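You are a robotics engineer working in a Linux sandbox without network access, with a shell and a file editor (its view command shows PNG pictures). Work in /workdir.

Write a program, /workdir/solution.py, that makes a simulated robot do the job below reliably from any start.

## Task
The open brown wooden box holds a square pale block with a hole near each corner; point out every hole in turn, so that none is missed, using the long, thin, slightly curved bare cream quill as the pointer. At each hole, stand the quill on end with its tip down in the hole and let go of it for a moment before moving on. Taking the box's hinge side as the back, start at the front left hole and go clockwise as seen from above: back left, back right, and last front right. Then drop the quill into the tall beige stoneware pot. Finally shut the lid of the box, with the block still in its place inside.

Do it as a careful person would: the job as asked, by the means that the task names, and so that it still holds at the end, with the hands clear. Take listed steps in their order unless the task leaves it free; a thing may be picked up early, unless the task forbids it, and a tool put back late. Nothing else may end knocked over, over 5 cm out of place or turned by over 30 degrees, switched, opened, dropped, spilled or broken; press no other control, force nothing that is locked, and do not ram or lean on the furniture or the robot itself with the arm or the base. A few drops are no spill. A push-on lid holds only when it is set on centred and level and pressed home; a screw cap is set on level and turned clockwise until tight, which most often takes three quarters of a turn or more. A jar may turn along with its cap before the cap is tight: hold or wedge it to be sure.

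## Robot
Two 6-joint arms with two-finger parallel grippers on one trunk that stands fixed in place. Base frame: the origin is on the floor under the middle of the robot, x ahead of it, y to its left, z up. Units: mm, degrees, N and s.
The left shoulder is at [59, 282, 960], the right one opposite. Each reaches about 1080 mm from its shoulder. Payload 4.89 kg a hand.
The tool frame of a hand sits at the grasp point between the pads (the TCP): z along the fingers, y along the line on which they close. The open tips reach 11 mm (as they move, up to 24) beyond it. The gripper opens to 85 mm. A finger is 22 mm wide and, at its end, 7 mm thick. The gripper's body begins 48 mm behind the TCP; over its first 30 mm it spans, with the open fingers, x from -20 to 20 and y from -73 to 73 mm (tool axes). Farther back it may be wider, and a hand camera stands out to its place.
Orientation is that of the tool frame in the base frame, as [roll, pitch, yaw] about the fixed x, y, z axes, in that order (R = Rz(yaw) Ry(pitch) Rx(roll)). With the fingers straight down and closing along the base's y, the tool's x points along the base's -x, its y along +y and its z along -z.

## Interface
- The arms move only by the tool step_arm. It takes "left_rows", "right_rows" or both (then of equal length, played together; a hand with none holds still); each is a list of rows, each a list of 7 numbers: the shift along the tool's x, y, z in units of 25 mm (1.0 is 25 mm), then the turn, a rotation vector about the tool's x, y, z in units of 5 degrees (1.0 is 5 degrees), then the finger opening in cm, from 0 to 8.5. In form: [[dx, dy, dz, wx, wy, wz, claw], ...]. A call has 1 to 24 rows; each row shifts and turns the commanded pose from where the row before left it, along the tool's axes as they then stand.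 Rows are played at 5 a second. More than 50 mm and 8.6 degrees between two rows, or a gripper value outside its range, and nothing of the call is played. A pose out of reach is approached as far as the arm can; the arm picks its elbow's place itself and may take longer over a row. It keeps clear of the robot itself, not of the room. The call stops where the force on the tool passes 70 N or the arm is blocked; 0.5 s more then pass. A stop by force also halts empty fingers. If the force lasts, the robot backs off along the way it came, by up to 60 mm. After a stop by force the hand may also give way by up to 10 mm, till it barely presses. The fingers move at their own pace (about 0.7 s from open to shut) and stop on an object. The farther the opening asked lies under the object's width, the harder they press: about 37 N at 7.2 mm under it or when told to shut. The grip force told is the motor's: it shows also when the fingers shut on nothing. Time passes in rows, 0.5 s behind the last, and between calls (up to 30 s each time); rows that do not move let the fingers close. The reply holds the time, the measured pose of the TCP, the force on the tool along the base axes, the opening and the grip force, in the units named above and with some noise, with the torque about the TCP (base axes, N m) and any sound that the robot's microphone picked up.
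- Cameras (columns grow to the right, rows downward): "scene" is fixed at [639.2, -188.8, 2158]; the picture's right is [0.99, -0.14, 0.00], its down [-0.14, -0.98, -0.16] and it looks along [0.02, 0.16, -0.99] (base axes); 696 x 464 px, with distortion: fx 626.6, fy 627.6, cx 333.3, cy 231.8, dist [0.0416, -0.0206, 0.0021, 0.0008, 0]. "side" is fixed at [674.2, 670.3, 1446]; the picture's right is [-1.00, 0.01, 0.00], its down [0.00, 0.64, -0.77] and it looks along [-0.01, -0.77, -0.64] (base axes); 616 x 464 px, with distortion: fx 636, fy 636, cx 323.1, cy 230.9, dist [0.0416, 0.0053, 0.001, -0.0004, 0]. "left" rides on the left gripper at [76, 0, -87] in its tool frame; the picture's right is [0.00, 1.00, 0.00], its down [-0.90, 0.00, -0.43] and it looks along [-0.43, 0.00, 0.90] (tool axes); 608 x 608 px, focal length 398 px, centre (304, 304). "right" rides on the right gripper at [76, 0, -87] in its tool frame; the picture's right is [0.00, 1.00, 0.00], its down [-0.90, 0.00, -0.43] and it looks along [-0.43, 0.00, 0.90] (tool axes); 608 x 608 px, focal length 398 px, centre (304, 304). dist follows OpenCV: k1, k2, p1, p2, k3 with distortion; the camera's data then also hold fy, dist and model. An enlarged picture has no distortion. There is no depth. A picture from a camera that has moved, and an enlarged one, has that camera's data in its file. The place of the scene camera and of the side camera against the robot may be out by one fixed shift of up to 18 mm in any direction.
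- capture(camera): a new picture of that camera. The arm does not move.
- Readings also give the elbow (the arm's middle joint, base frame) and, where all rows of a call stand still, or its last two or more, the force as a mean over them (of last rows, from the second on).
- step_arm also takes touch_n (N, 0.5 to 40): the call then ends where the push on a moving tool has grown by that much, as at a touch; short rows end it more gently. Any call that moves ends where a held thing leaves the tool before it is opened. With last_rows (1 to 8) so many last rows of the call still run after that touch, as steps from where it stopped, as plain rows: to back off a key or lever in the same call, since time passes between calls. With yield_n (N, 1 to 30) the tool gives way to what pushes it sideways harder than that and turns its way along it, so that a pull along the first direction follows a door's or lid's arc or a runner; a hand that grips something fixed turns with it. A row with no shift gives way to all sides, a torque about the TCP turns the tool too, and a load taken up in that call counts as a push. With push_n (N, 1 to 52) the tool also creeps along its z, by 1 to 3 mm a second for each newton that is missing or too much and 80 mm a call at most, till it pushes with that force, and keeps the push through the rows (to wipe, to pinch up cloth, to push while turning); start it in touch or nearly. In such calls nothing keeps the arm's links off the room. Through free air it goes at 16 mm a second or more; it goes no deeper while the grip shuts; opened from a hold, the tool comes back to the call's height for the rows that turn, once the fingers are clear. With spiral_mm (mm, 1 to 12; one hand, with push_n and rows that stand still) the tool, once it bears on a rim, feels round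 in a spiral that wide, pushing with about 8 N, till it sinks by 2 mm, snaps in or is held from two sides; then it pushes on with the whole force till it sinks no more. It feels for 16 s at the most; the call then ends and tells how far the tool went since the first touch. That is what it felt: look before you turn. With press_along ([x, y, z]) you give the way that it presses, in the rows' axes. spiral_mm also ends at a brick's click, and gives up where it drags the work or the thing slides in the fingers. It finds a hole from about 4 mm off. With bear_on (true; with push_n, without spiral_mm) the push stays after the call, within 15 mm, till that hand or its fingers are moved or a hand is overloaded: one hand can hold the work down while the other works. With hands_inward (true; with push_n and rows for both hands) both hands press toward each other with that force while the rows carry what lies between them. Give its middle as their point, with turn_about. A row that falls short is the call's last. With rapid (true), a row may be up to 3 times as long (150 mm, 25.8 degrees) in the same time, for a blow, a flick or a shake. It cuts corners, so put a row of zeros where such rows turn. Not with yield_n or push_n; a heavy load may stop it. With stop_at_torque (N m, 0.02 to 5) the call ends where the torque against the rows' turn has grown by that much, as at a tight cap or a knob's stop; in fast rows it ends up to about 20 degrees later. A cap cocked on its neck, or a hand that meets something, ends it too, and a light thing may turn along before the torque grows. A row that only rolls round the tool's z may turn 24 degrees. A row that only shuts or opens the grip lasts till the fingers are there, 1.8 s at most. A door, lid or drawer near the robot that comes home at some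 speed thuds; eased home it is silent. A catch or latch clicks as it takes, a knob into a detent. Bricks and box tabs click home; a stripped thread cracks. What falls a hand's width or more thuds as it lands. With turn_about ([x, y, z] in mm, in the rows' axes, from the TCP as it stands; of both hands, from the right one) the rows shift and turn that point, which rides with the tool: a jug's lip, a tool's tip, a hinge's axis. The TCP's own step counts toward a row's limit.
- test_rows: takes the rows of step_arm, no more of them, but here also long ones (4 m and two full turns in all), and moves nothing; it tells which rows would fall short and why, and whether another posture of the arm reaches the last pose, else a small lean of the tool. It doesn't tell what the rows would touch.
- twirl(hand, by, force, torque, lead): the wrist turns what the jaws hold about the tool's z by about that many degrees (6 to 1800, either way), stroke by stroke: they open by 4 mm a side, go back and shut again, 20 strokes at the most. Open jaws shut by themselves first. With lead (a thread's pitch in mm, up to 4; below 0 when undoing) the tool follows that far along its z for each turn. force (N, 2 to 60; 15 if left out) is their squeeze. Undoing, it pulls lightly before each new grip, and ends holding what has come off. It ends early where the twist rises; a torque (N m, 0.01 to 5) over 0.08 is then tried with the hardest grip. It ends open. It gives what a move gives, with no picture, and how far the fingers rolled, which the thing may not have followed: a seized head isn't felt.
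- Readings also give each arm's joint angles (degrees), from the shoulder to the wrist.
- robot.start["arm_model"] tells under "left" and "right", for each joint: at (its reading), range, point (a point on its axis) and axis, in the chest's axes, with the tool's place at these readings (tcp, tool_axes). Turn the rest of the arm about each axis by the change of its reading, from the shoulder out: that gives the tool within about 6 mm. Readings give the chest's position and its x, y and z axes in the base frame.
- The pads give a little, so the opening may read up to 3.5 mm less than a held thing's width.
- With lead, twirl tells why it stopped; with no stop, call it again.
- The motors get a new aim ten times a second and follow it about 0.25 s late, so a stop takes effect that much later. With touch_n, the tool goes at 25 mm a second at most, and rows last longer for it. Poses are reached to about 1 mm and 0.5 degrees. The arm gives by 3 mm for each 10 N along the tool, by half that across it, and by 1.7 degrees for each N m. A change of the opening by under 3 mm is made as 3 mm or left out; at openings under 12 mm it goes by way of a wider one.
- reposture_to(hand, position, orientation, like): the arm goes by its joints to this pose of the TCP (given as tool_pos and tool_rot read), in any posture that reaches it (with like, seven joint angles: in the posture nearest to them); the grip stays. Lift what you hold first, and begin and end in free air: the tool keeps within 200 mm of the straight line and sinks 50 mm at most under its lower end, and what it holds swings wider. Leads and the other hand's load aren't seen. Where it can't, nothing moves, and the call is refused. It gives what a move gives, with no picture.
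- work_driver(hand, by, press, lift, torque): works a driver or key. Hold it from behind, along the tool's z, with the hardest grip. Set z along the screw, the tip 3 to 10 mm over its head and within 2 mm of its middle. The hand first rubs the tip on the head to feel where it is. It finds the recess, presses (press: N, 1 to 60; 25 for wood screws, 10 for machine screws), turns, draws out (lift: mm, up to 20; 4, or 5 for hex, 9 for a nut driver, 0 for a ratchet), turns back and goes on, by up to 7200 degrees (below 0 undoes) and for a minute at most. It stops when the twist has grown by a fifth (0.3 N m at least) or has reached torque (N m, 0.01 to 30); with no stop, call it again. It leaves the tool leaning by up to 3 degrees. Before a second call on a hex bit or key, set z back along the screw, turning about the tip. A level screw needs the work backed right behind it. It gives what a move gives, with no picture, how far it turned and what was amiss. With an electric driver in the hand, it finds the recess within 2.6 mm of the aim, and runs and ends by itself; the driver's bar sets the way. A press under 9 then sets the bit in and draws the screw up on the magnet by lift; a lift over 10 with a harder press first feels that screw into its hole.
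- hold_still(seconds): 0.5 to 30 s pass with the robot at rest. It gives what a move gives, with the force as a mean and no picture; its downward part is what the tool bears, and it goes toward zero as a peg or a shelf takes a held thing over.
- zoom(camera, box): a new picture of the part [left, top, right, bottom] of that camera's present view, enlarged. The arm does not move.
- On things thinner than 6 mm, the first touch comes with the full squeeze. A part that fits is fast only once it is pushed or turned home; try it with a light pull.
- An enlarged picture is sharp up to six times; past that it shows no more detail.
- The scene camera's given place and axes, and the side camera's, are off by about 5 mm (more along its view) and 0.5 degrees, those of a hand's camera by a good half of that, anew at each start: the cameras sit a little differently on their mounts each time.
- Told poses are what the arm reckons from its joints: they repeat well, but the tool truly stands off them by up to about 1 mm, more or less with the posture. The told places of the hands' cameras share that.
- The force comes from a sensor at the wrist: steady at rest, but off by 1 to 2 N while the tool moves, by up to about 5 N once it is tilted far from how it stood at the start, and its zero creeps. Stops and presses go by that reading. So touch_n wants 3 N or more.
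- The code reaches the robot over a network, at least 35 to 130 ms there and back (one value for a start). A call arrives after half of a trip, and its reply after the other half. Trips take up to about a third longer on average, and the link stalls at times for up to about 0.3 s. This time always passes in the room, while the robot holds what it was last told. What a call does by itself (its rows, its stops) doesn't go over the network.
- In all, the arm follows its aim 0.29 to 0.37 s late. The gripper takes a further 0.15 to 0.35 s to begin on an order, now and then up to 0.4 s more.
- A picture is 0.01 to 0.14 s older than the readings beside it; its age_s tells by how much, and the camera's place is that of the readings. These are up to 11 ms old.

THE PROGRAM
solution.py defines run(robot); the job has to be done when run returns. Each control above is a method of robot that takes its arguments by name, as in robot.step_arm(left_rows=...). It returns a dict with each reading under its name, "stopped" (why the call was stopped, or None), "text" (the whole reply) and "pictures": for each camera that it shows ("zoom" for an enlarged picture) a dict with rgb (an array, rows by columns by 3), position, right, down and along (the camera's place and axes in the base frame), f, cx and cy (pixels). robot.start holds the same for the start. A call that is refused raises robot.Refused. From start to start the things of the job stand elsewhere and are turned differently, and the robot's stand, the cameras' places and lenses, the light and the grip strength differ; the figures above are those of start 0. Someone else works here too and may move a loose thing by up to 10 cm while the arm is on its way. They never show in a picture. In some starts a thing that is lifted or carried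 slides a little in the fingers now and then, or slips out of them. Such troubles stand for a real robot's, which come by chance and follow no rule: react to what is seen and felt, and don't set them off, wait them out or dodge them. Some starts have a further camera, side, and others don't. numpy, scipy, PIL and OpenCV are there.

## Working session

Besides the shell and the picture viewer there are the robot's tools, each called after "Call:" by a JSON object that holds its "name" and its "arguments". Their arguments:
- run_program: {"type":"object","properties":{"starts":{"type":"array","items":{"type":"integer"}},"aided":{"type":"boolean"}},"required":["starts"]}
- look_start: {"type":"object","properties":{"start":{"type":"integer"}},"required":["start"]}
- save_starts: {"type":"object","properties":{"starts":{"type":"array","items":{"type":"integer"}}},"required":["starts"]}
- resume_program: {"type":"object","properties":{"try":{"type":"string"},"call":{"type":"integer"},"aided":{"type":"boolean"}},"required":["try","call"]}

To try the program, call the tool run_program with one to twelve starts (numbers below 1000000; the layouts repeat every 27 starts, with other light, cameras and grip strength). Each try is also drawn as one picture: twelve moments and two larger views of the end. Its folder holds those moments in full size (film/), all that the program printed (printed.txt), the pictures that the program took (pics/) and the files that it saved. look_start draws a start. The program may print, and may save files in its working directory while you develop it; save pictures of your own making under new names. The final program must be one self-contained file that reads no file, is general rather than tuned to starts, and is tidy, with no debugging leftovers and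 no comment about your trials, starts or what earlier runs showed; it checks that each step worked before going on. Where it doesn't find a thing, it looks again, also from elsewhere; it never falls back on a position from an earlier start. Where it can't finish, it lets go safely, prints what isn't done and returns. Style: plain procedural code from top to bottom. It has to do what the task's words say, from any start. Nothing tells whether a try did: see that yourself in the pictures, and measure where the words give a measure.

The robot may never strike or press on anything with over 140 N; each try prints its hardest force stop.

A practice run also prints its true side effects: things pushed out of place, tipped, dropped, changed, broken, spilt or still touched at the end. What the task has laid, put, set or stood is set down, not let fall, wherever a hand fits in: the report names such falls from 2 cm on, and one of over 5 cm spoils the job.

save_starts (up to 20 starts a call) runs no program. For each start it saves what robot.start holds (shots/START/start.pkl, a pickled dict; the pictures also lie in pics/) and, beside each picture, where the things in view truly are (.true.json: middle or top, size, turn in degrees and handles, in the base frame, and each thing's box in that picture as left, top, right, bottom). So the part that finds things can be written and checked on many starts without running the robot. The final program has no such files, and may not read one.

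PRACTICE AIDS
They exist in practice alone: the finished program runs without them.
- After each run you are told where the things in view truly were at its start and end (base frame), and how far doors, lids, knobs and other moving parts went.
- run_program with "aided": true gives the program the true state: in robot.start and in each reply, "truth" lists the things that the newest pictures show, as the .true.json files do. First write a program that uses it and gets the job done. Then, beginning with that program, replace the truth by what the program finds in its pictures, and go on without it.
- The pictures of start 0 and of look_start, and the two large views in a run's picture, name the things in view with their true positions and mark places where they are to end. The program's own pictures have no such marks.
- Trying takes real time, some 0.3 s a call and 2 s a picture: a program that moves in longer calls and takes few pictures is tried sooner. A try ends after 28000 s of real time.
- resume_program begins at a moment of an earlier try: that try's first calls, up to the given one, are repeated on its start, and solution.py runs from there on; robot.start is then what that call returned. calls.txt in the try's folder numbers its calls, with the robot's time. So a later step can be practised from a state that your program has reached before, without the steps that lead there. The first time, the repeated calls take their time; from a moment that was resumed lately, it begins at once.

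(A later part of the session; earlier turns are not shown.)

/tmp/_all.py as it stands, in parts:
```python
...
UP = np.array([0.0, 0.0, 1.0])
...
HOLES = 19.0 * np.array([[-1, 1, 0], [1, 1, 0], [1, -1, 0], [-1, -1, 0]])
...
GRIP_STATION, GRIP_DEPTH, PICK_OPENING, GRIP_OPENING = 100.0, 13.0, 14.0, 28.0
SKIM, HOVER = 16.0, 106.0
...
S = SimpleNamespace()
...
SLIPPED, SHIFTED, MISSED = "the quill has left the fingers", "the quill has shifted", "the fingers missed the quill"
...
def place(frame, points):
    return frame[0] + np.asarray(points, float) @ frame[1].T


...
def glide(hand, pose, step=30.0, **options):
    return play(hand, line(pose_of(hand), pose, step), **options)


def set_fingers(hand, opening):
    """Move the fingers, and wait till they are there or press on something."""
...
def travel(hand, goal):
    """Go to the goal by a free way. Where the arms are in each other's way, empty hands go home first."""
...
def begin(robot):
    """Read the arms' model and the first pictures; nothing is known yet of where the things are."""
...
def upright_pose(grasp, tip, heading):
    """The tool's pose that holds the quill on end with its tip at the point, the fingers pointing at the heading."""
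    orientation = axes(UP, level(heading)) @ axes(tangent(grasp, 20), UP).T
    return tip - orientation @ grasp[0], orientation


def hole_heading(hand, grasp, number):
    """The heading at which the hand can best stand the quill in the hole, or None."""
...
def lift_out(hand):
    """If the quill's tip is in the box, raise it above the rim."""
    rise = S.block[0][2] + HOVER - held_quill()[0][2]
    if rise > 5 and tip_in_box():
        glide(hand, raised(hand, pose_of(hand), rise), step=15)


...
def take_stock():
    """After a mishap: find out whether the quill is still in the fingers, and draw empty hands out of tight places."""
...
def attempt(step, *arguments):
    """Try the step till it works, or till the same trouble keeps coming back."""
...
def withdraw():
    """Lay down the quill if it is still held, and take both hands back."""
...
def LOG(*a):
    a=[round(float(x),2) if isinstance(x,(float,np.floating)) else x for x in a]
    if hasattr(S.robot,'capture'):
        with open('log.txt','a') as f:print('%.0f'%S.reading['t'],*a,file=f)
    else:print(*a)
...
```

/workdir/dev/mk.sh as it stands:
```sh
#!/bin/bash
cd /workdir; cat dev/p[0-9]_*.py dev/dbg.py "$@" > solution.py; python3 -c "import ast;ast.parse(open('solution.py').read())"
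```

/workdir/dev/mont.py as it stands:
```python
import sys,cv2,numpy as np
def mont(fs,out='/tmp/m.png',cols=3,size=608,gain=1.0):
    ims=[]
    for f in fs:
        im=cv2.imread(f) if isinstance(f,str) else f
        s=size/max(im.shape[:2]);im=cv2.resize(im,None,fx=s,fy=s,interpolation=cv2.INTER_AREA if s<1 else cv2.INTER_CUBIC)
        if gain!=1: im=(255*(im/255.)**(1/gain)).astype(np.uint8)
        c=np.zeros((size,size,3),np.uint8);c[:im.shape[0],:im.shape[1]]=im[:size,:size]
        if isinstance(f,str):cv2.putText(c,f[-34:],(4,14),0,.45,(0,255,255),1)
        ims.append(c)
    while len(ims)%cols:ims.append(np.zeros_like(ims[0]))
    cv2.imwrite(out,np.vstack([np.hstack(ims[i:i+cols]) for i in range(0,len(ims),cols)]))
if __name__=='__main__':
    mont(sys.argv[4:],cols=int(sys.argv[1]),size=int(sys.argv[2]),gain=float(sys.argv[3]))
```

```bash
cd /workdir; diff dev/final_v2.txt solution.py | grep -E '^>' | cut -c3- ; grep -nE 'DBG|LOG|RAW|say\(|pickle|open\(|TROUBLE\(' solution.py
```

```text
POT_RADIUS, POT_MOUTH, POT_HEIGHT, POT_FLOOR = 42.0, 32.0, 125.0, 5.0
        if "left the tool" in str(stopped) and not poses:
            return False
        if "as much as was asked" in str(stopped):
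    S.lost = S.laid = None                          # where the quill was when it got away, and where it was last laid
    S.misses = 0                                    # grips missed in a row
    spots, best = round_openings(view, S.block, [26 + doubt] * 2, HOLE_RADIUS, 0.25), {}
    for spin, spot, hole in itertools.product(sorted(range(-12, 13, 3), key=abs), spots, HOLES):
        if norm(spot - place(S.block, hole)) < doubt:
            gaps = norm(spots[:, None] - place((spot, S.block[1] @ turn(spin * UP)), HOLES - hole))
def follow_block(view, doubt=8, least=2):
    """Correct the block's place if the view shows enough of its holes: it lies loose and may have been nudged."""
    found = sight_holes(view, doubt)
    if len(found) >= least:
    return len(found) >= least
            set_fingers(hand, 85)
    if any(follow_block(look_closely(watcher, place(S.block, HOLES), 14 + doubt), doubt, least)
           for doubt, least in ((8, 2), (24, 3))):
def measure_lid(hand):
    """See with both cameras how far the lid stands open, this hand moving first; tells whether it is made out."""
    before = S.box, S.lid
    for watcher in (hand, OTHER[hand]):
        post_watcher(watcher)
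    if measure_box([look(watcher) for watcher in HANDS], range(48, 109, 3))[1] > 0.5:
        return True
    S.box, S.lid = before
    return False


def measure_quill(views, guess, spread, known, with_ends=True, tone=paleness):
        traces = [trace(view, quill, reach, with_ends, tone) for view in views]
def leaning_in_pot(views):
    """The quill's pose if the views show it running from the pot's floor up to its wall; else None."""
    floor, guesses = S.pot - (POT_HEIGHT - POT_FLOOR - 1) * UP, []
    for heading, span in itertools.product(range(0, 360, 24), (10, POT_MOUTH, 2 * POT_MOUTH)):
        along = span * level(heading) + np.sqrt(QUILL_LENGTH ** 2 - span ** 2) * UP
        guesses.append((floor + (POT_MOUTH - span) * level(heading), axes(along, level(heading))[:, [2, 0, 1]]))
    spread = 12, 4, 8, 0
    guess = max(guesses, key=lambda guess: sum(trace(view, guess, spread, False, brightness).seen for view in views))
    quill, traces = measure_quill(views, guess, spread, [(0, floor, UP, 0.3)], False, brightness)
    return quill if sum(t.seen > 70 for t in traces) >= 2 else None


    """The pose of the quill, which lies on the bench unless it has fallen into or against something."""
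    quill = (find_fallen(middle) if in_box else None) or find_in_pot()
    for count, view in enumerate(overviews(S.laid if S.lost is None else S.lost) if quill is None else ()):
def find_in_pot():
    """The quill's pose if it left the fingers near the pot and is seen inside; else None."""
    if S.lost is None or norm((S.lost - S.pot)[:2]) > 130:
        return None
    for hand in sorted(HANDS, key=lambda hand: norm(pose_of(hand)[0] - S.pot)):
        poses = [viewing_pose(hand, S.pot + [*offset, 240], S.pot) for offset in -35 * compass(3)]
        poses, views = [pose for pose in poses if pose is not None], []
        if len(poses) < 2:
            continue
        if norm(pose_of(OTHER[hand])[0] - S.pot) < 150:
            travel(OTHER[hand], S.home[OTHER[hand]])
        set_fingers(hand, 85)
        for pose in poses:
            travel(hand, pose)
            views.append(look_closely(hand, S.pot, 50))
        quill = leaning_in_pot(views)
        if quill is not None:
            return quill
    return None


def reach_for(quill, hand, pose):
    """Bring the fingers to the pose along their length, gently, and pinch the quill."""
    back = -50 * pose[1][:, 2]
    glide(hand, shifted(pose, -back / 15), step=2.4, rest=0, touch_n=3.5)


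def pick_fallen(quill, hand, pose):
    reach_for(quill, hand, pose)
    tool, axis = pose_of(hand), quill[1][:, 0]
def pick_out_of_pot(quill):
    """Reach in through the pot's mouth for the quill's upper end, tip it away from the wall and lift it out."""
    points, depth = place(quill, quill_line(np.arange(QUILL_LENGTH))), 35
    aside = (points[np.abs(S.pot[2] - depth - points[:, 2]).argmin()] - S.pot) * [1, 1, 0]
    outward = unit(aside)
    point, lean = S.pot + min(norm(aside), 20) * outward - depth * UP, turn(8 * np.cross(outward, UP))
    for slope, flip, hand in itertools.product((0.3, 0.15), (-1, 1), nearest_hands(S.pot)):
        orientation = axes(slope * outward - UP, flip * outward)
        pose = point - FINGER_END * orientation[:, 2], orientation
        tipped = quill[0] + lean @ (pose[0] - quill[0]), lean @ orientation
        out = shifted(tipped, 8 * outward + POT_HEIGHT * UP)
        if all(solve_arm(hand, step) is not None for step in (pose, tipped, out)):
            reach_for(quill, hand, pose)
            play(hand, line(pose_of(hand), tipped, 3) + line(tipped, out, 10))
            return
    raise Trouble("no hand can get at the quill in the pot")


    if not measure_lid(hand) or abs(S.lid - angle) > 4:
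    """The tool's pose that holds the quill level over the point, with the finger tips on the bench.

    A quill that points nearly along the fingers can only be set down aslant, on its far end.
    """
    along = S.grasp[1][:, 0] / norm(S.grasp[1][:2, 0])
    orientation = axes(level(heading), UP) @ axes([*along[:2], np.clip(along[2], -0.85, 0.85)], -UP).T
    tips = np.array([[-FINGER_HALF, 0, FINGER_END], [FINGER_HALF, 0, FINGER_END]])
    ends = place(S.grasp, quill_line([0, QUILL_LENGTH]))
    position[2] = S.table - min(*tips @ orientation[2], *ends @ orientation[2] + 1)
    S.holder, S.laid = None, place(held_quill(), [60, 0, 0])
    in_pot = norm((S.lost - S.pot)[:2]) < POT_MOUTH and quill[0][2] < S.pot[2] - 50
    grip = None if in_pot else fallen_grip(quill)
    if in_pot:
        pick_out_of_pot(quill)
    elif grip is not None:
    if find_in_pot() is not None:
    if find_in_pot() is None:
    if S.lid > 45:
        check_box(hands[1])
    elif lid_is_shut(hands[0]):
        return
    if not measure_lid(hands[0]) and S.lid < 45:
        raise Trouble("the lid is seen neither shut nor open")
    """After a mishap: find out whether the quill is still in the fingers, and draw empty hands out of tight places."""
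    for hand in HANDS:
        if hand != S.holder and clearances(hand, joints_of(hand), S.opening[hand], None)[1] < 0:
            set_fingers(hand, max(S.opening[hand], PICK_OPENING))
            glide(hand, shifted(pose_of(hand), -50 * pose_of(hand)[1][:, 2]), step=8)
```

```bash
cd /workdir; cp solution.py dev/final_v4.txt; mkdir -p dev/v4; cp dev/p*.py dev/v4/; grep -h -E "reached|fgrip" runs/065_*/log.txt | cut -c1-140; echo; grep -h -E "reached" runs/0[2-4]*/log.txt | sed 's/|.*F/F/' | cut -c1-70 | awk 'NR%2==0' | head -40; ls -t /tmp/*.py | head -30
```

```text
221 fgrip 7.96 left [ 2.86 39.6  43.65] [ 0.45  0.3  -0.84] [-0.63 -0.56 -0.53]
246 reached [ 1.16  1.06 -2.57] | left F [0.3, 0.0, -0.5] w 14.5 0.0

320 reached [-0.05 -0.17 -2.99] F [-0.2, -0.2, 0.0] w 13.9 0.1
362 reached [ 2.95 -1.35 -0.68] F [1.7, 0.2, -3.0] w 14.0 0.1
248 reached [-0.04 -0.27 -3.78] F [-0.1, 0.7, -0.1] w 13.9 0.0
287 reached [ 0.47  0.44 -3.15] F [-1.6, 0.4, 0.0] w 14.5 0.0
238 reached [ 1.38  0.71 -2.86] F [0.0, 0.4, 2.5] w 13.9 0.0
324 reached [-0.91 -0.53 -2.83] F [-0.1, -0.8, 0.3] w 13.6 0.0
305 reached [-1.2  -2.62 -2.83] F [0.8, 0.5, 0.4] w 14.4 0.1
238 reached [ 0.   -1.88 -2.8 ] F [3.6, 1.2, 1.1] w 14.4 0.1
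261 reached [ 0.12 -0.15  2.88] F [0.0, 0.0, 1.1] w 7.2 0.0
567 reached [ 2.92 -0.1  -2.62] F [1.4, -1.4, 0.3] w 14.1 0.1
/tmp/x.py
/tmp/_all.py
/tmp/e.py
/tmp/t.py
/tmp/stub21.py
/tmp/pj.py
/tmp/x3.py
/tmp/e6.py
/tmp/x1.py
/tmp/x2.py
/tmp/g1.py
/tmp/y.py
/tmp/stub19.py
/tmp/e5.py
/tmp/e4.py
/tmp/u.py
/tmp/stub3002.py
/tmp/e3.py
/tmp/e2.py
/tmp/e1.py
/tmp/g.py
/tmp/a.py
/tmp/stub23.py
/tmp/stub.py
/tmp/fine.py
/tmp/o.py
/tmp/x_outline.py
/tmp/own.py
/tmp/lint.py
/tmp/hp.py
```

```bash
cd /workdir; cat > /tmp/x.py <<'E'

def run(robot):
    begin(robot)
    attempt(find_box);attempt(find_pot)
    rng=np.random.default_rng(int(abs(S.pot[0]*1000))%100000)
    for k in range(4):
      try:
        n=int(rng.integers(4))
        hand=attempt(fetch,n)
        if k: print('fetched',k)
        heading=hole_heading(hand,S.grasp,n)
        lift_out(hand)
        p=place(S.block,HOLES[n]*rng.uniform(0.3,1.1))
        travel(hand,upright_pose(S.grasp,p+HOVER*UP,heading))
        glide(hand,upright_pose(S.grasp,p+rng.uniform(12,70)*UP,heading),step=10)
        S.holder=None;set_fingers(hand,PICK_OPENING);S.holder=hand
        take_stock()
        LOG('=== dropped',k)
      except Trouble as t:
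        print('FAILED',k,t)
        if str(t)!=SLIPPED:break
        take_stock()
    else:
        attempt(fetch,0);print('fetched last')
    withdraw()
E
bash dev/mk.sh /tmp/x.py
```

```text
(no output)
```

Call:
{"name": "run_program", "arguments": {"starts": [4002,4003,4008,4009,4013]}}

```text
start 4002: the program ran to its end; ended at 527 s after 262 calls; force stops 0; side effects: none; picture: runs/066_start4002/film.png
truly, at the start (base frame, mm): curved long quill middle [723.0, -129.0, 762.0], turned -98.0 degrees; first jig hole top [861.0, 219.0, 771.0], turned -90.0 degrees; third jig hole top [899.0, 219.0, 771.0], turned -90.0 degrees; fourth jig hole top [899.0, 181.0, 771.0], turned -90.0 degrees; second jig hole top [861.0, 181.0, 771.0], turned -90.0 degrees; stoneware feather pot middle [917.0, -386.0, 822.0], turned -125.0 degrees; chair box lid middle [932.0, 200.0, 882.0], turned to 92.1 degrees (shut 0.0, open 105.0)
truly, at the end (base frame, mm): curved long quill middle [898.0, 189.0, 784.0], turned -68.0 degrees; first jig hole top [859.0, 216.0, 771.0], turned -83.0 degrees; third jig hole top [897.0, 221.0, 771.0], turned -83.0 degrees; fourth jig hole top [902.0, 183.0, 771.0], turned -83.0 degrees; second jig hole top [864.0, 179.0, 771.0], turned -83.0 degrees; stoneware feather pot middle [917.0, -386.0, 822.0], turned -125.0 degrees; chair box lid middle [945.0, 202.0, 880.0], turned to 105.0 degrees (shut 0.0, open 105.0)
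truly, parts that move: chair box lid turns from 0 (shut) to 105 (open) degrees: 92.1 at the start, 92.1 to 105 on the way, 105 at the end
Trouble: the quill isn't seen lying on the block
Trouble: no hand can get at the fallen quill
Trouble: the quill isn't seen lying on the block
Trouble: the fingers missed the quill
Trouble: the quill isn't seen lying on the block
FAILED 1 the quill isn't seen lying on the block

start 4003: the program ran to its end; ended at 674 s after 312 calls; force stops 0; side effects: none; picture: runs/066_start4003/film.png
truly, at the start (base frame, mm): curved long quill middle [702.0, -178.0, 762.0], turned -136.0 degrees; first jig hole top [811.0, 219.0, 771.0], turned -90.0 degrees; third jig hole top [849.0, 219.0, 771.0], turned -90.0 degrees; fourth jig hole top [849.0, 181.0, 771.0], turned -90.0 degrees; second jig hole top [811.0, 181.0, 771.0], turned -90.0 degrees; stoneware feather pot middle [749.0, -331.0, 822.0], turned -178.0 degrees; chair box lid middle [882.0, 200.0, 882.0], turned to 92.1 degrees (shut 0.0, open 105.0)
truly, at the end (base frame, mm): curved long quill middle [840.0, 348.0, 762.0], turned 35.0 degrees; first jig hole top [813.0, 222.0, 771.0], turned -92.0 degrees; third jig hole top [851.0, 221.0, 771.0], turned -92.0 degrees; fourth jig hole top [849.0, 183.0, 771.0], turned -92.0 degrees; second jig hole top [811.0, 185.0, 771.0], turned -92.0 degrees; stoneware feather pot middle [749.0, -331.0, 822.0], turned -178.0 degrees; chair box lid middle [895.0, 200.0, 880.0], turned to 105.0 degrees (shut 0.0, open 105.0)
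truly, parts that move: chair box lid turns from 0 (shut) to 105 (open) degrees: 92.1 at the start, 92.1 to 105 on the way, 105 at the end
fetched 1
fetched 2
fetched 3
fetched last

start 4008: the program ran to its end; ended at 612 s after 305 calls; force stops 0; side effects: none; picture: runs/066_start4008/film.png
truly, at the start (base frame, mm): curved long quill middle [743.0, 23.0, 762.0], turned -166.0 degrees; first jig hole top [861.0, 269.0, 771.0], turned -90.0 degrees; third jig hole top [899.0, 269.0, 771.0], turned -90.0 degrees; fourth jig hole top [899.0, 231.0, 771.0], turned -90.0 degrees; second jig hole top [861.0, 231.0, 771.0], turned -90.0 degrees; stoneware feather pot middle [784.0, -150.0, 822.0], turned -41.0 degrees; chair box lid middle [932.0, 250.0, 882.0], turned to 92.1 degrees (shut 0.0, open 105.0)
truly, at the end (base frame, mm): curved long quill middle [900.0, 252.0, 785.0], turned 70.0 degrees; first jig hole top [862.0, 259.0, 771.0], turned -90.0 degrees; third jig hole top [900.0, 259.0, 771.0], turned -90.0 degrees; fourth jig hole top [899.0, 221.0, 771.0], turned -90.0 degrees; second jig hole top [861.0, 221.0, 771.0], turned -90.0 degrees; stoneware feather pot middle [784.0, -150.0, 822.0], turned -41.0 degrees; chair box lid middle [945.0, 249.0, 880.0], turned to 105.0 degrees (shut 0.0, open 105.0)
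truly, parts that move: chair box lid turns from 0 (shut) to 105 (open) degrees: 92.1 at the start, 92.1 to 105 on the way, 105 at the end
fetched 1
fetched 2
Trouble: the quill isn't seen lying on the block
Trouble: the fingers missed the quill
Trouble: the quill isn't seen lying on the block
Trouble: the quill isn't seen lying on the block
FAILED 3 the quill isn't seen lying on the block

start 4009: the program ran to its end; ended at 1080 s after 502 calls; force stops 0; side effects: none; picture: runs/066_start4009/film.png
truly, at the start (base frame, mm): curved long quill middle [778.0, 14.0, 762.0], turned -34.0 degrees; first jig hole top [861.0, 219.0, 771.0], turned -90.0 degrees; third jig hole top [899.0, 219.0, 771.0], turned -90.0 degrees; fourth jig hole top [899.0, 181.0, 771.0], turned -90.0 degrees; second jig hole top [861.0, 181.0, 771.0], turned -90.0 degrees; stoneware feather pot middle [796.0, -381.0, 822.0], turned 108.0 degrees; chair box lid middle [932.0, 200.0, 882.0], turned to 92.1 degrees (shut 0.0, open 105.0)
truly, at the end (base frame, mm): curved long quill middle [820.0, 348.0, 762.0], turned -151.0 degrees; first jig hole top [861.0, 219.0, 771.0], turned -92.0 degrees; third jig hole top [899.0, 217.0, 771.0], turned -92.0 degrees; fourth jig hole top [898.0, 179.0, 771.0], turned -92.0 degrees; second jig hole top [860.0, 181.0, 771.0], turned -92.0 degrees; stoneware feather pot middle [796.0, -381.0, 822.0], turned 108.0 degrees; chair box lid middle [943.0, 201.0, 880.0], turned to 105.0 degrees (shut 0.0, open 105.0)
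truly, parts that move: chair box lid turns from 0 (shut) to 105 (open) degrees: 92.1 at the start, 92.1 to 105 on the way, 105 at the end
Trouble: the quill isn't seen lying on the block
fetched 1
Trouble: the quill isn't seen lying on the block
fetched 2
fetched 3
Trouble: the fingers missed the quill
fetched last

start 4013: the program ran to its end; ended at 738 s after 365 calls; force stops 0; side effects: none; picture: runs/066_start4013/film.png
truly, at the start (base frame, mm): curved long quill middle [638.0, -176.0, 762.0], turned 78.0 degrees; first jig hole top [761.0, 219.0, 771.0], turned -90.0 degrees; third jig hole top [799.0, 219.0, 771.0], turned -90.0 degrees; fourth jig hole top [799.0, 181.0, 771.0], turned -90.0 degrees; second jig hole top [761.0, 181.0, 771.0], turned -90.0 degrees; stoneware feather pot middle [751.0, 44.0, 822.0], turned 51.0 degrees; chair box lid middle [832.0, 200.0, 882.0], turned to 92.1 degrees (shut 0.0, open 105.0)
truly, at the end (base frame, mm): curved long quill middle [802.0, 195.0, 785.0], turned 99.0 degrees; first jig hole top [756.0, 226.0, 771.0], turned -88.0 degrees; third jig hole top [794.0, 227.0, 771.0], turned -88.0 degrees; fourth jig hole top [795.0, 189.0, 771.0], turned -88.0 degrees; second jig hole top [757.0, 188.0, 771.0], turned -88.0 degrees; stoneware feather pot middle [751.0, 44.0, 822.0], turned 51.0 degrees; chair box lid middle [844.0, 200.0, 880.0], turned to 105.0 degrees (shut 0.0, open 105.0)
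truly, parts that move: chair box lid turns from 0 (shut) to 105 (open) degrees: 92.1 at the start, 92.1 to 105 on the way, 105 at the end
fetched 1
Trouble: the fingers missed the quill
Trouble: the quill isn't seen lying on the block
Trouble: the quill isn't seen lying on the block
Trouble: the fingers missed the quill
Trouble: the quill isn't seen lying on the block
FAILED 2 the quill isn't seen lying on the block
```

```bash
cd /workdir; for s in 4002 4008 4013; do echo "== $s"; tac runs/066_start$s/log.txt | awk '{print} /=== dropped/{exit}' | tac | grep -vE '^[0-9]+ (over|ident|cal|block|pot|trouble|search|fallen|TRUTH) ' | cut -c1-150 | head -22; done
```

```text
== 4002
166 === dropped 0
200 fgrip 0.0
228 box 035 036 [ -0.5  -0.5   0.3 106.5] 1.0
242 lying 037 [888.66 183.35 784.17] 120.63 115.5 115.5 []
242 TROUBLE fetch the quill isn't seen lying on the block
267 fgrip 0.0
267 TROUBLE fetch no hand can get at the fallen quill
303 fgrip 0.0
322 lying 052 [887.59 184.49 784.2 ] -59.53 115.5 115.5 []
322 TROUBLE fetch the quill isn't seen lying on the block
347 fgrip 0.0
366 lying 060 [887.72 184.12 784.2 ] -59.61 116.0 116.0 [0.0]
371 press 9.84 -15.05 30.26 1.03 | left F [-0.5, -0.2, 1.0] w 20.4 0.1
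380 lying 061 [892.35 196.32 784.21] -72.56 99.5 116.0 [0.0]
385 press 14.62 -3.14 17.31 0.23 | left F [-0.7, 0.0, 1.6] w 20.4 0.1
392 lying 062 [892.23 198.77 784.27] -74.01 116.0 116.0 [120.0, 0.0]
397 press 11.86 -1.48 15.86 0.13 | left F [-0.3, -0.7, 1.3] w 20.4 0.1
404 lying 063 [892.74 198.21 784.29] -77.52 116.0 116.0 [120.0, 0.0]
409 press 12.36 -1.95 12.35 -0.17 | left F [-0.9, 0.7, 1.6] w 20.4 0.1
416 lying 064 [892.91 198.83 784.27] -79.75 116.0 116.0 [120.0, 0.0]
421 press 12.51 -1.29 10.12 -0.07 | left F [0.5, -0.9, 1.2] w 20.4 0.0
441 lying 065 [890.35 200.19 784.29] -81.96 92.0 101.0 []
== 4008
305 === dropped 2
317 fgrip 0.0
343 box 041 042 [  0.    0.    0.3 106. ] 1.0
356 lying 043 [896.17 259.55 784.83] -109.93 116.0 116.0 [120.0]
361 press 14.64 10.77 -20.22 0.09 | left F [-0.9, -0.4, 1.3] w 19.9 0.2
368 lying 044 [895.91 249.28 784.79] -94.21 45.0 115.5 []
368 TROUBLE fetch the quill isn't seen lying on the block
383 fgrip 0.0
400 lying 051 [900.34 250.31 784.74] -106.52 116.0 116.0 [120.0, 0.0]
406 press 21.38 0.64 -16.81 -0.01 | left F [-0.6, -0.3, 1.6] w 19.9 0.2
412 lying 052 [894.7  251.87 785.39] -105.48 105.5 116.0 [120.0]
418 press 13.22 2.96 -15.77 -0.71 | left F [-0.7, -0.4, 1.3] w 19.9 0.0
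424 lying 053 [895.49 249.41 784.83] -102.12 116.0 116.0 [0.0]
429 press 13.86 0.46 -12.42 -0.71 | left F [-0.6, -0.1, 1.7] w 19.9 0.1
436 lying 054 [895.74 251.22 784.84] -100.65 116.0 116.0 [120.0, 0.0]
441 press 14.11 2.23 -10.94 -0.81 | left F [-0.3, -0.2, 1.3] w 19.9 0.1
447 lying 055 [896.24 251.38 784.81] -98.86 116.0 116.0 [120.0, 0.0]
452 press 14.6 2.34 -9.15 -0.81 | left F [-0.7, -0.3, 1.7] w 19.9 0.1
473 lying 056 [895.82 249.51 784.81] -94.24 69.0 93.0 []
478 reached [-0.48 -0.35  2.88] | left F [-1.6, -0.7, 1.0] w 8.2 0.1
493 TROUBLE fetch the fingers missed the quill
521 fgrip 0.0
== 4013
254 === dropped 1
288 fgrip 0.0
316 box 038 039 [ -0.5   0.    0.  106.5] 1.02
328 lying 040 [796.13 203.5  785.58] 76.22 116.0 116.0 [120.0, 0.0]
334 press 16.36 3.36 -13.87 -1.89 | left F [-0.2, 0.7, 1.5] w 20.4 0.1
340 lying 041 [796.33 202.57 785.58] 79.18 116.0 116.0 [120.0, 0.0]
346 press 16.55 2.36 -10.91 -1.79 | left F [-0.2, 0.2, 2.3] w 20.4 0.0
352 lying 042 [795.73 202.18 785.58] 79.72 116.0 116.0 [120.0, 0.0]
358 press 15.95 1.96 -10.37 -1.99 | left F [-0.2, 0.5, 1.1] w 20.4 0.1
364 lying 043 [799.53 200.62 785.59] 82.61 116.0 116.0 [120.0, 0.0]
370 press 19.73 0.33 -7.48 -1.79 | left F [-0.1, 0.4, 0.9] w 20.4 0.1
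375 lying 044 [800.19 200.65 785.6 ] 83.25 116.0 116.0 [120.0, 0.0]
381 press 20.39 0.35 -6.84 -2.19 | left F [-0.4, 0.2, 0.8] w 20.4 0.1
401 lying 045 [789.31 200.45 785.59] 90.09 1.0 115.5 []
408 reached [ 0.7  -0.01  1.6 ] | left F [-1.1, 0.6, 0.5] w 6.8 0.0
422 TROUBLE fetch the fingers missed the quill
448 fgrip 0.0
465 lying 053 [798.75 191.82 785.61] -71.16 115.5 115.5 [0.0]
470 press 19.0 -9.09 18.75 -2.09 | left F [0.0, 0.1, 0.4] w 20.0 0.1
478 lying 054 [797.7  195.44 785.6 ] -75.55 116.0 116.0 [120.0, 0.0]
484 press 17.93 -5.37 14.36 -1.99 | left F [-0.3, 0.3, 0.8] w 20.0 0.0
490 lying 055 [795.04 194.11 785.57] -81.15 69.5 116.0 [0.0]
```

```bash
cd /workdir; python3 dev/mont.py 4 400 1 runs/066_start4002/037_lying.png runs/066_start4002/061_lying.png runs/066_start4002/064_lying.png runs/066_start4008/044_lying.png runs/066_start4008/055_lying.png runs/066_start4008/056_lying.png runs/066_start4013/041_lying.png runs/066_start4013/045_lying.png; grep -h " press " runs/0[2-5]*/log.txt runs/066_start400[39]/log.txt | cut -d'|' -f1 | tr '\n' ';' | cut -c1-2500
```

```text
260 press -9.05 6.09 22.25 0.37 ;274 press 6.02 0.88 7.19 -0.53 ;231 press 5.48 -1.57 10.24 -0.72 ;238 press -4.07 -5.98 -3.25 -0.1 ;252 press 12.89 6.11 -9.19 -1.16 ;263 press 11.15 1.07 -6.23 -1.06 ;273 press 11.56 0.37 -4.32 -1.16 ;284 press 12.17 1.83 -4.38 -1.16 ;294 press 14.3 0.48 -3.05 -1.16 ;325 press 17.18 -8.24 17.96 -0.71 ;338 press 13.2 -3.97 9.97 -0.61 ;349 press 12.16 -2.14 7.79 -1.01 ;360 press 11.11 -0.96 5.43 -0.71 ;370 press 11.16 -0.93 5.03 -0.81 ;245 press -0.69 -16.92 33.73 1.15 ;304 press 7.38 -10.98 24.68 0.15 ;318 press 7.45 -5.98 8.59 -0.15 ;462 press 16.83 12.02 -23.59 0.55 ;520 press 14.49 7.3 -19.9 -0.15 ;533 press 11.84 4.15 -9.45 -0.25 ;545 press 10.36 1.55 -5.41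 -0.55 ;835 press 15.37 -12.37 23.07 -0.25 ;848 press 10.23 -3.27 5.47 -0.55 ;942 press 2.16 6.66 -15.49 -0.35 ;
```

View /tmp/m.png

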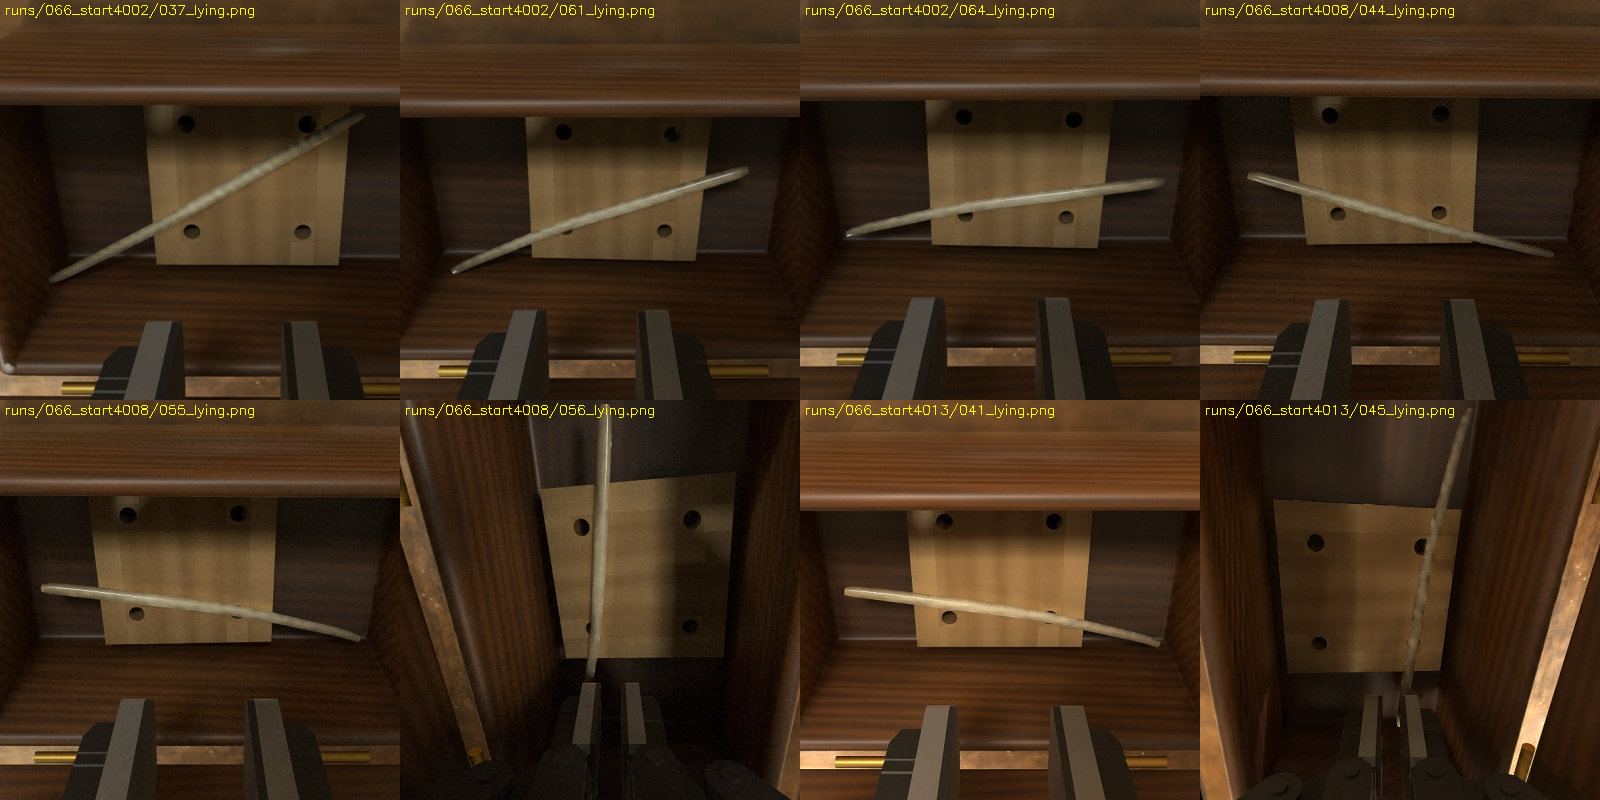

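```bash
cd /workdir; ls shots | tr '\n' ' '; awk '$2>312 && $2<329' runs/066_start4013/calls.txt | tr '\n' ';'; ls runs/066_start4013/ | grep -E '^0(39|40)'; awk '$2>340 && $2<357' runs/066_start4008/calls.txt | tr '\n' ';'; awk '$2>226 && $2<243' runs/066_start4002/calls.txt | tr '\n' ';'
```

```text
0 1 10 11 12 13 14 15 16 17 18 19 2 20 21 22 23 24 25 26 27 28 29 3 30 3002 31 32 33 34 35 36 37 38 39 4 4021 5 50020 50021 50023 6 60019 7 8 9 139 313.9 s step_arm;140 315.6 s step_arm;141 315.7 s capture;142 315.8 s capture;143 321.6 s step_arm;144 323.9 s step_arm;145 327.9 s step_arm;146 327.9 s zoom;039_box.pkl
039_box.png
040_lying.pkl
040_lying.png
157 341.2 s step_arm;158 342.7 s step_arm;159 342.7 s capture;160 342.8 s capture;161 348.7 s step_arm;162 349.8 s step_arm;163 352.1 s step_arm;164 355.8 s step_arm;165 355.8 s zoom;105 228.1 s step_arm;106 228.2 s capture;107 228.3 s capture;108 234.3 s step_arm;109 235.2 s step_arm;110 237.5 s step_arm;111 241.5 s step_arm;112 241.5 s zoom;113 241.7 s capture;114 241.8 s capture;115 241.9 s capture;116 241.9 s capture;117 242.0 s capture;118 242.1 s capture;119 242.2 s capture;
```

Call:
{"name": "save_starts", "arguments": {"starts": [4002,4008,4013]}}

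```text
shots/4002: start.pkl, pics/000_scene.true.json, pics/000_right.true.json, pics/000_left.true.json, pics/000_side.true.json
shots/4008: start.pkl, pics/000_scene.true.json, pics/000_right.true.json, pics/000_left.true.json, pics/000_side.true.json
shots/4013: start.pkl, pics/000_scene.true.json, pics/000_right.true.json, pics/000_left.true.json, pics/000_side.true.json
```

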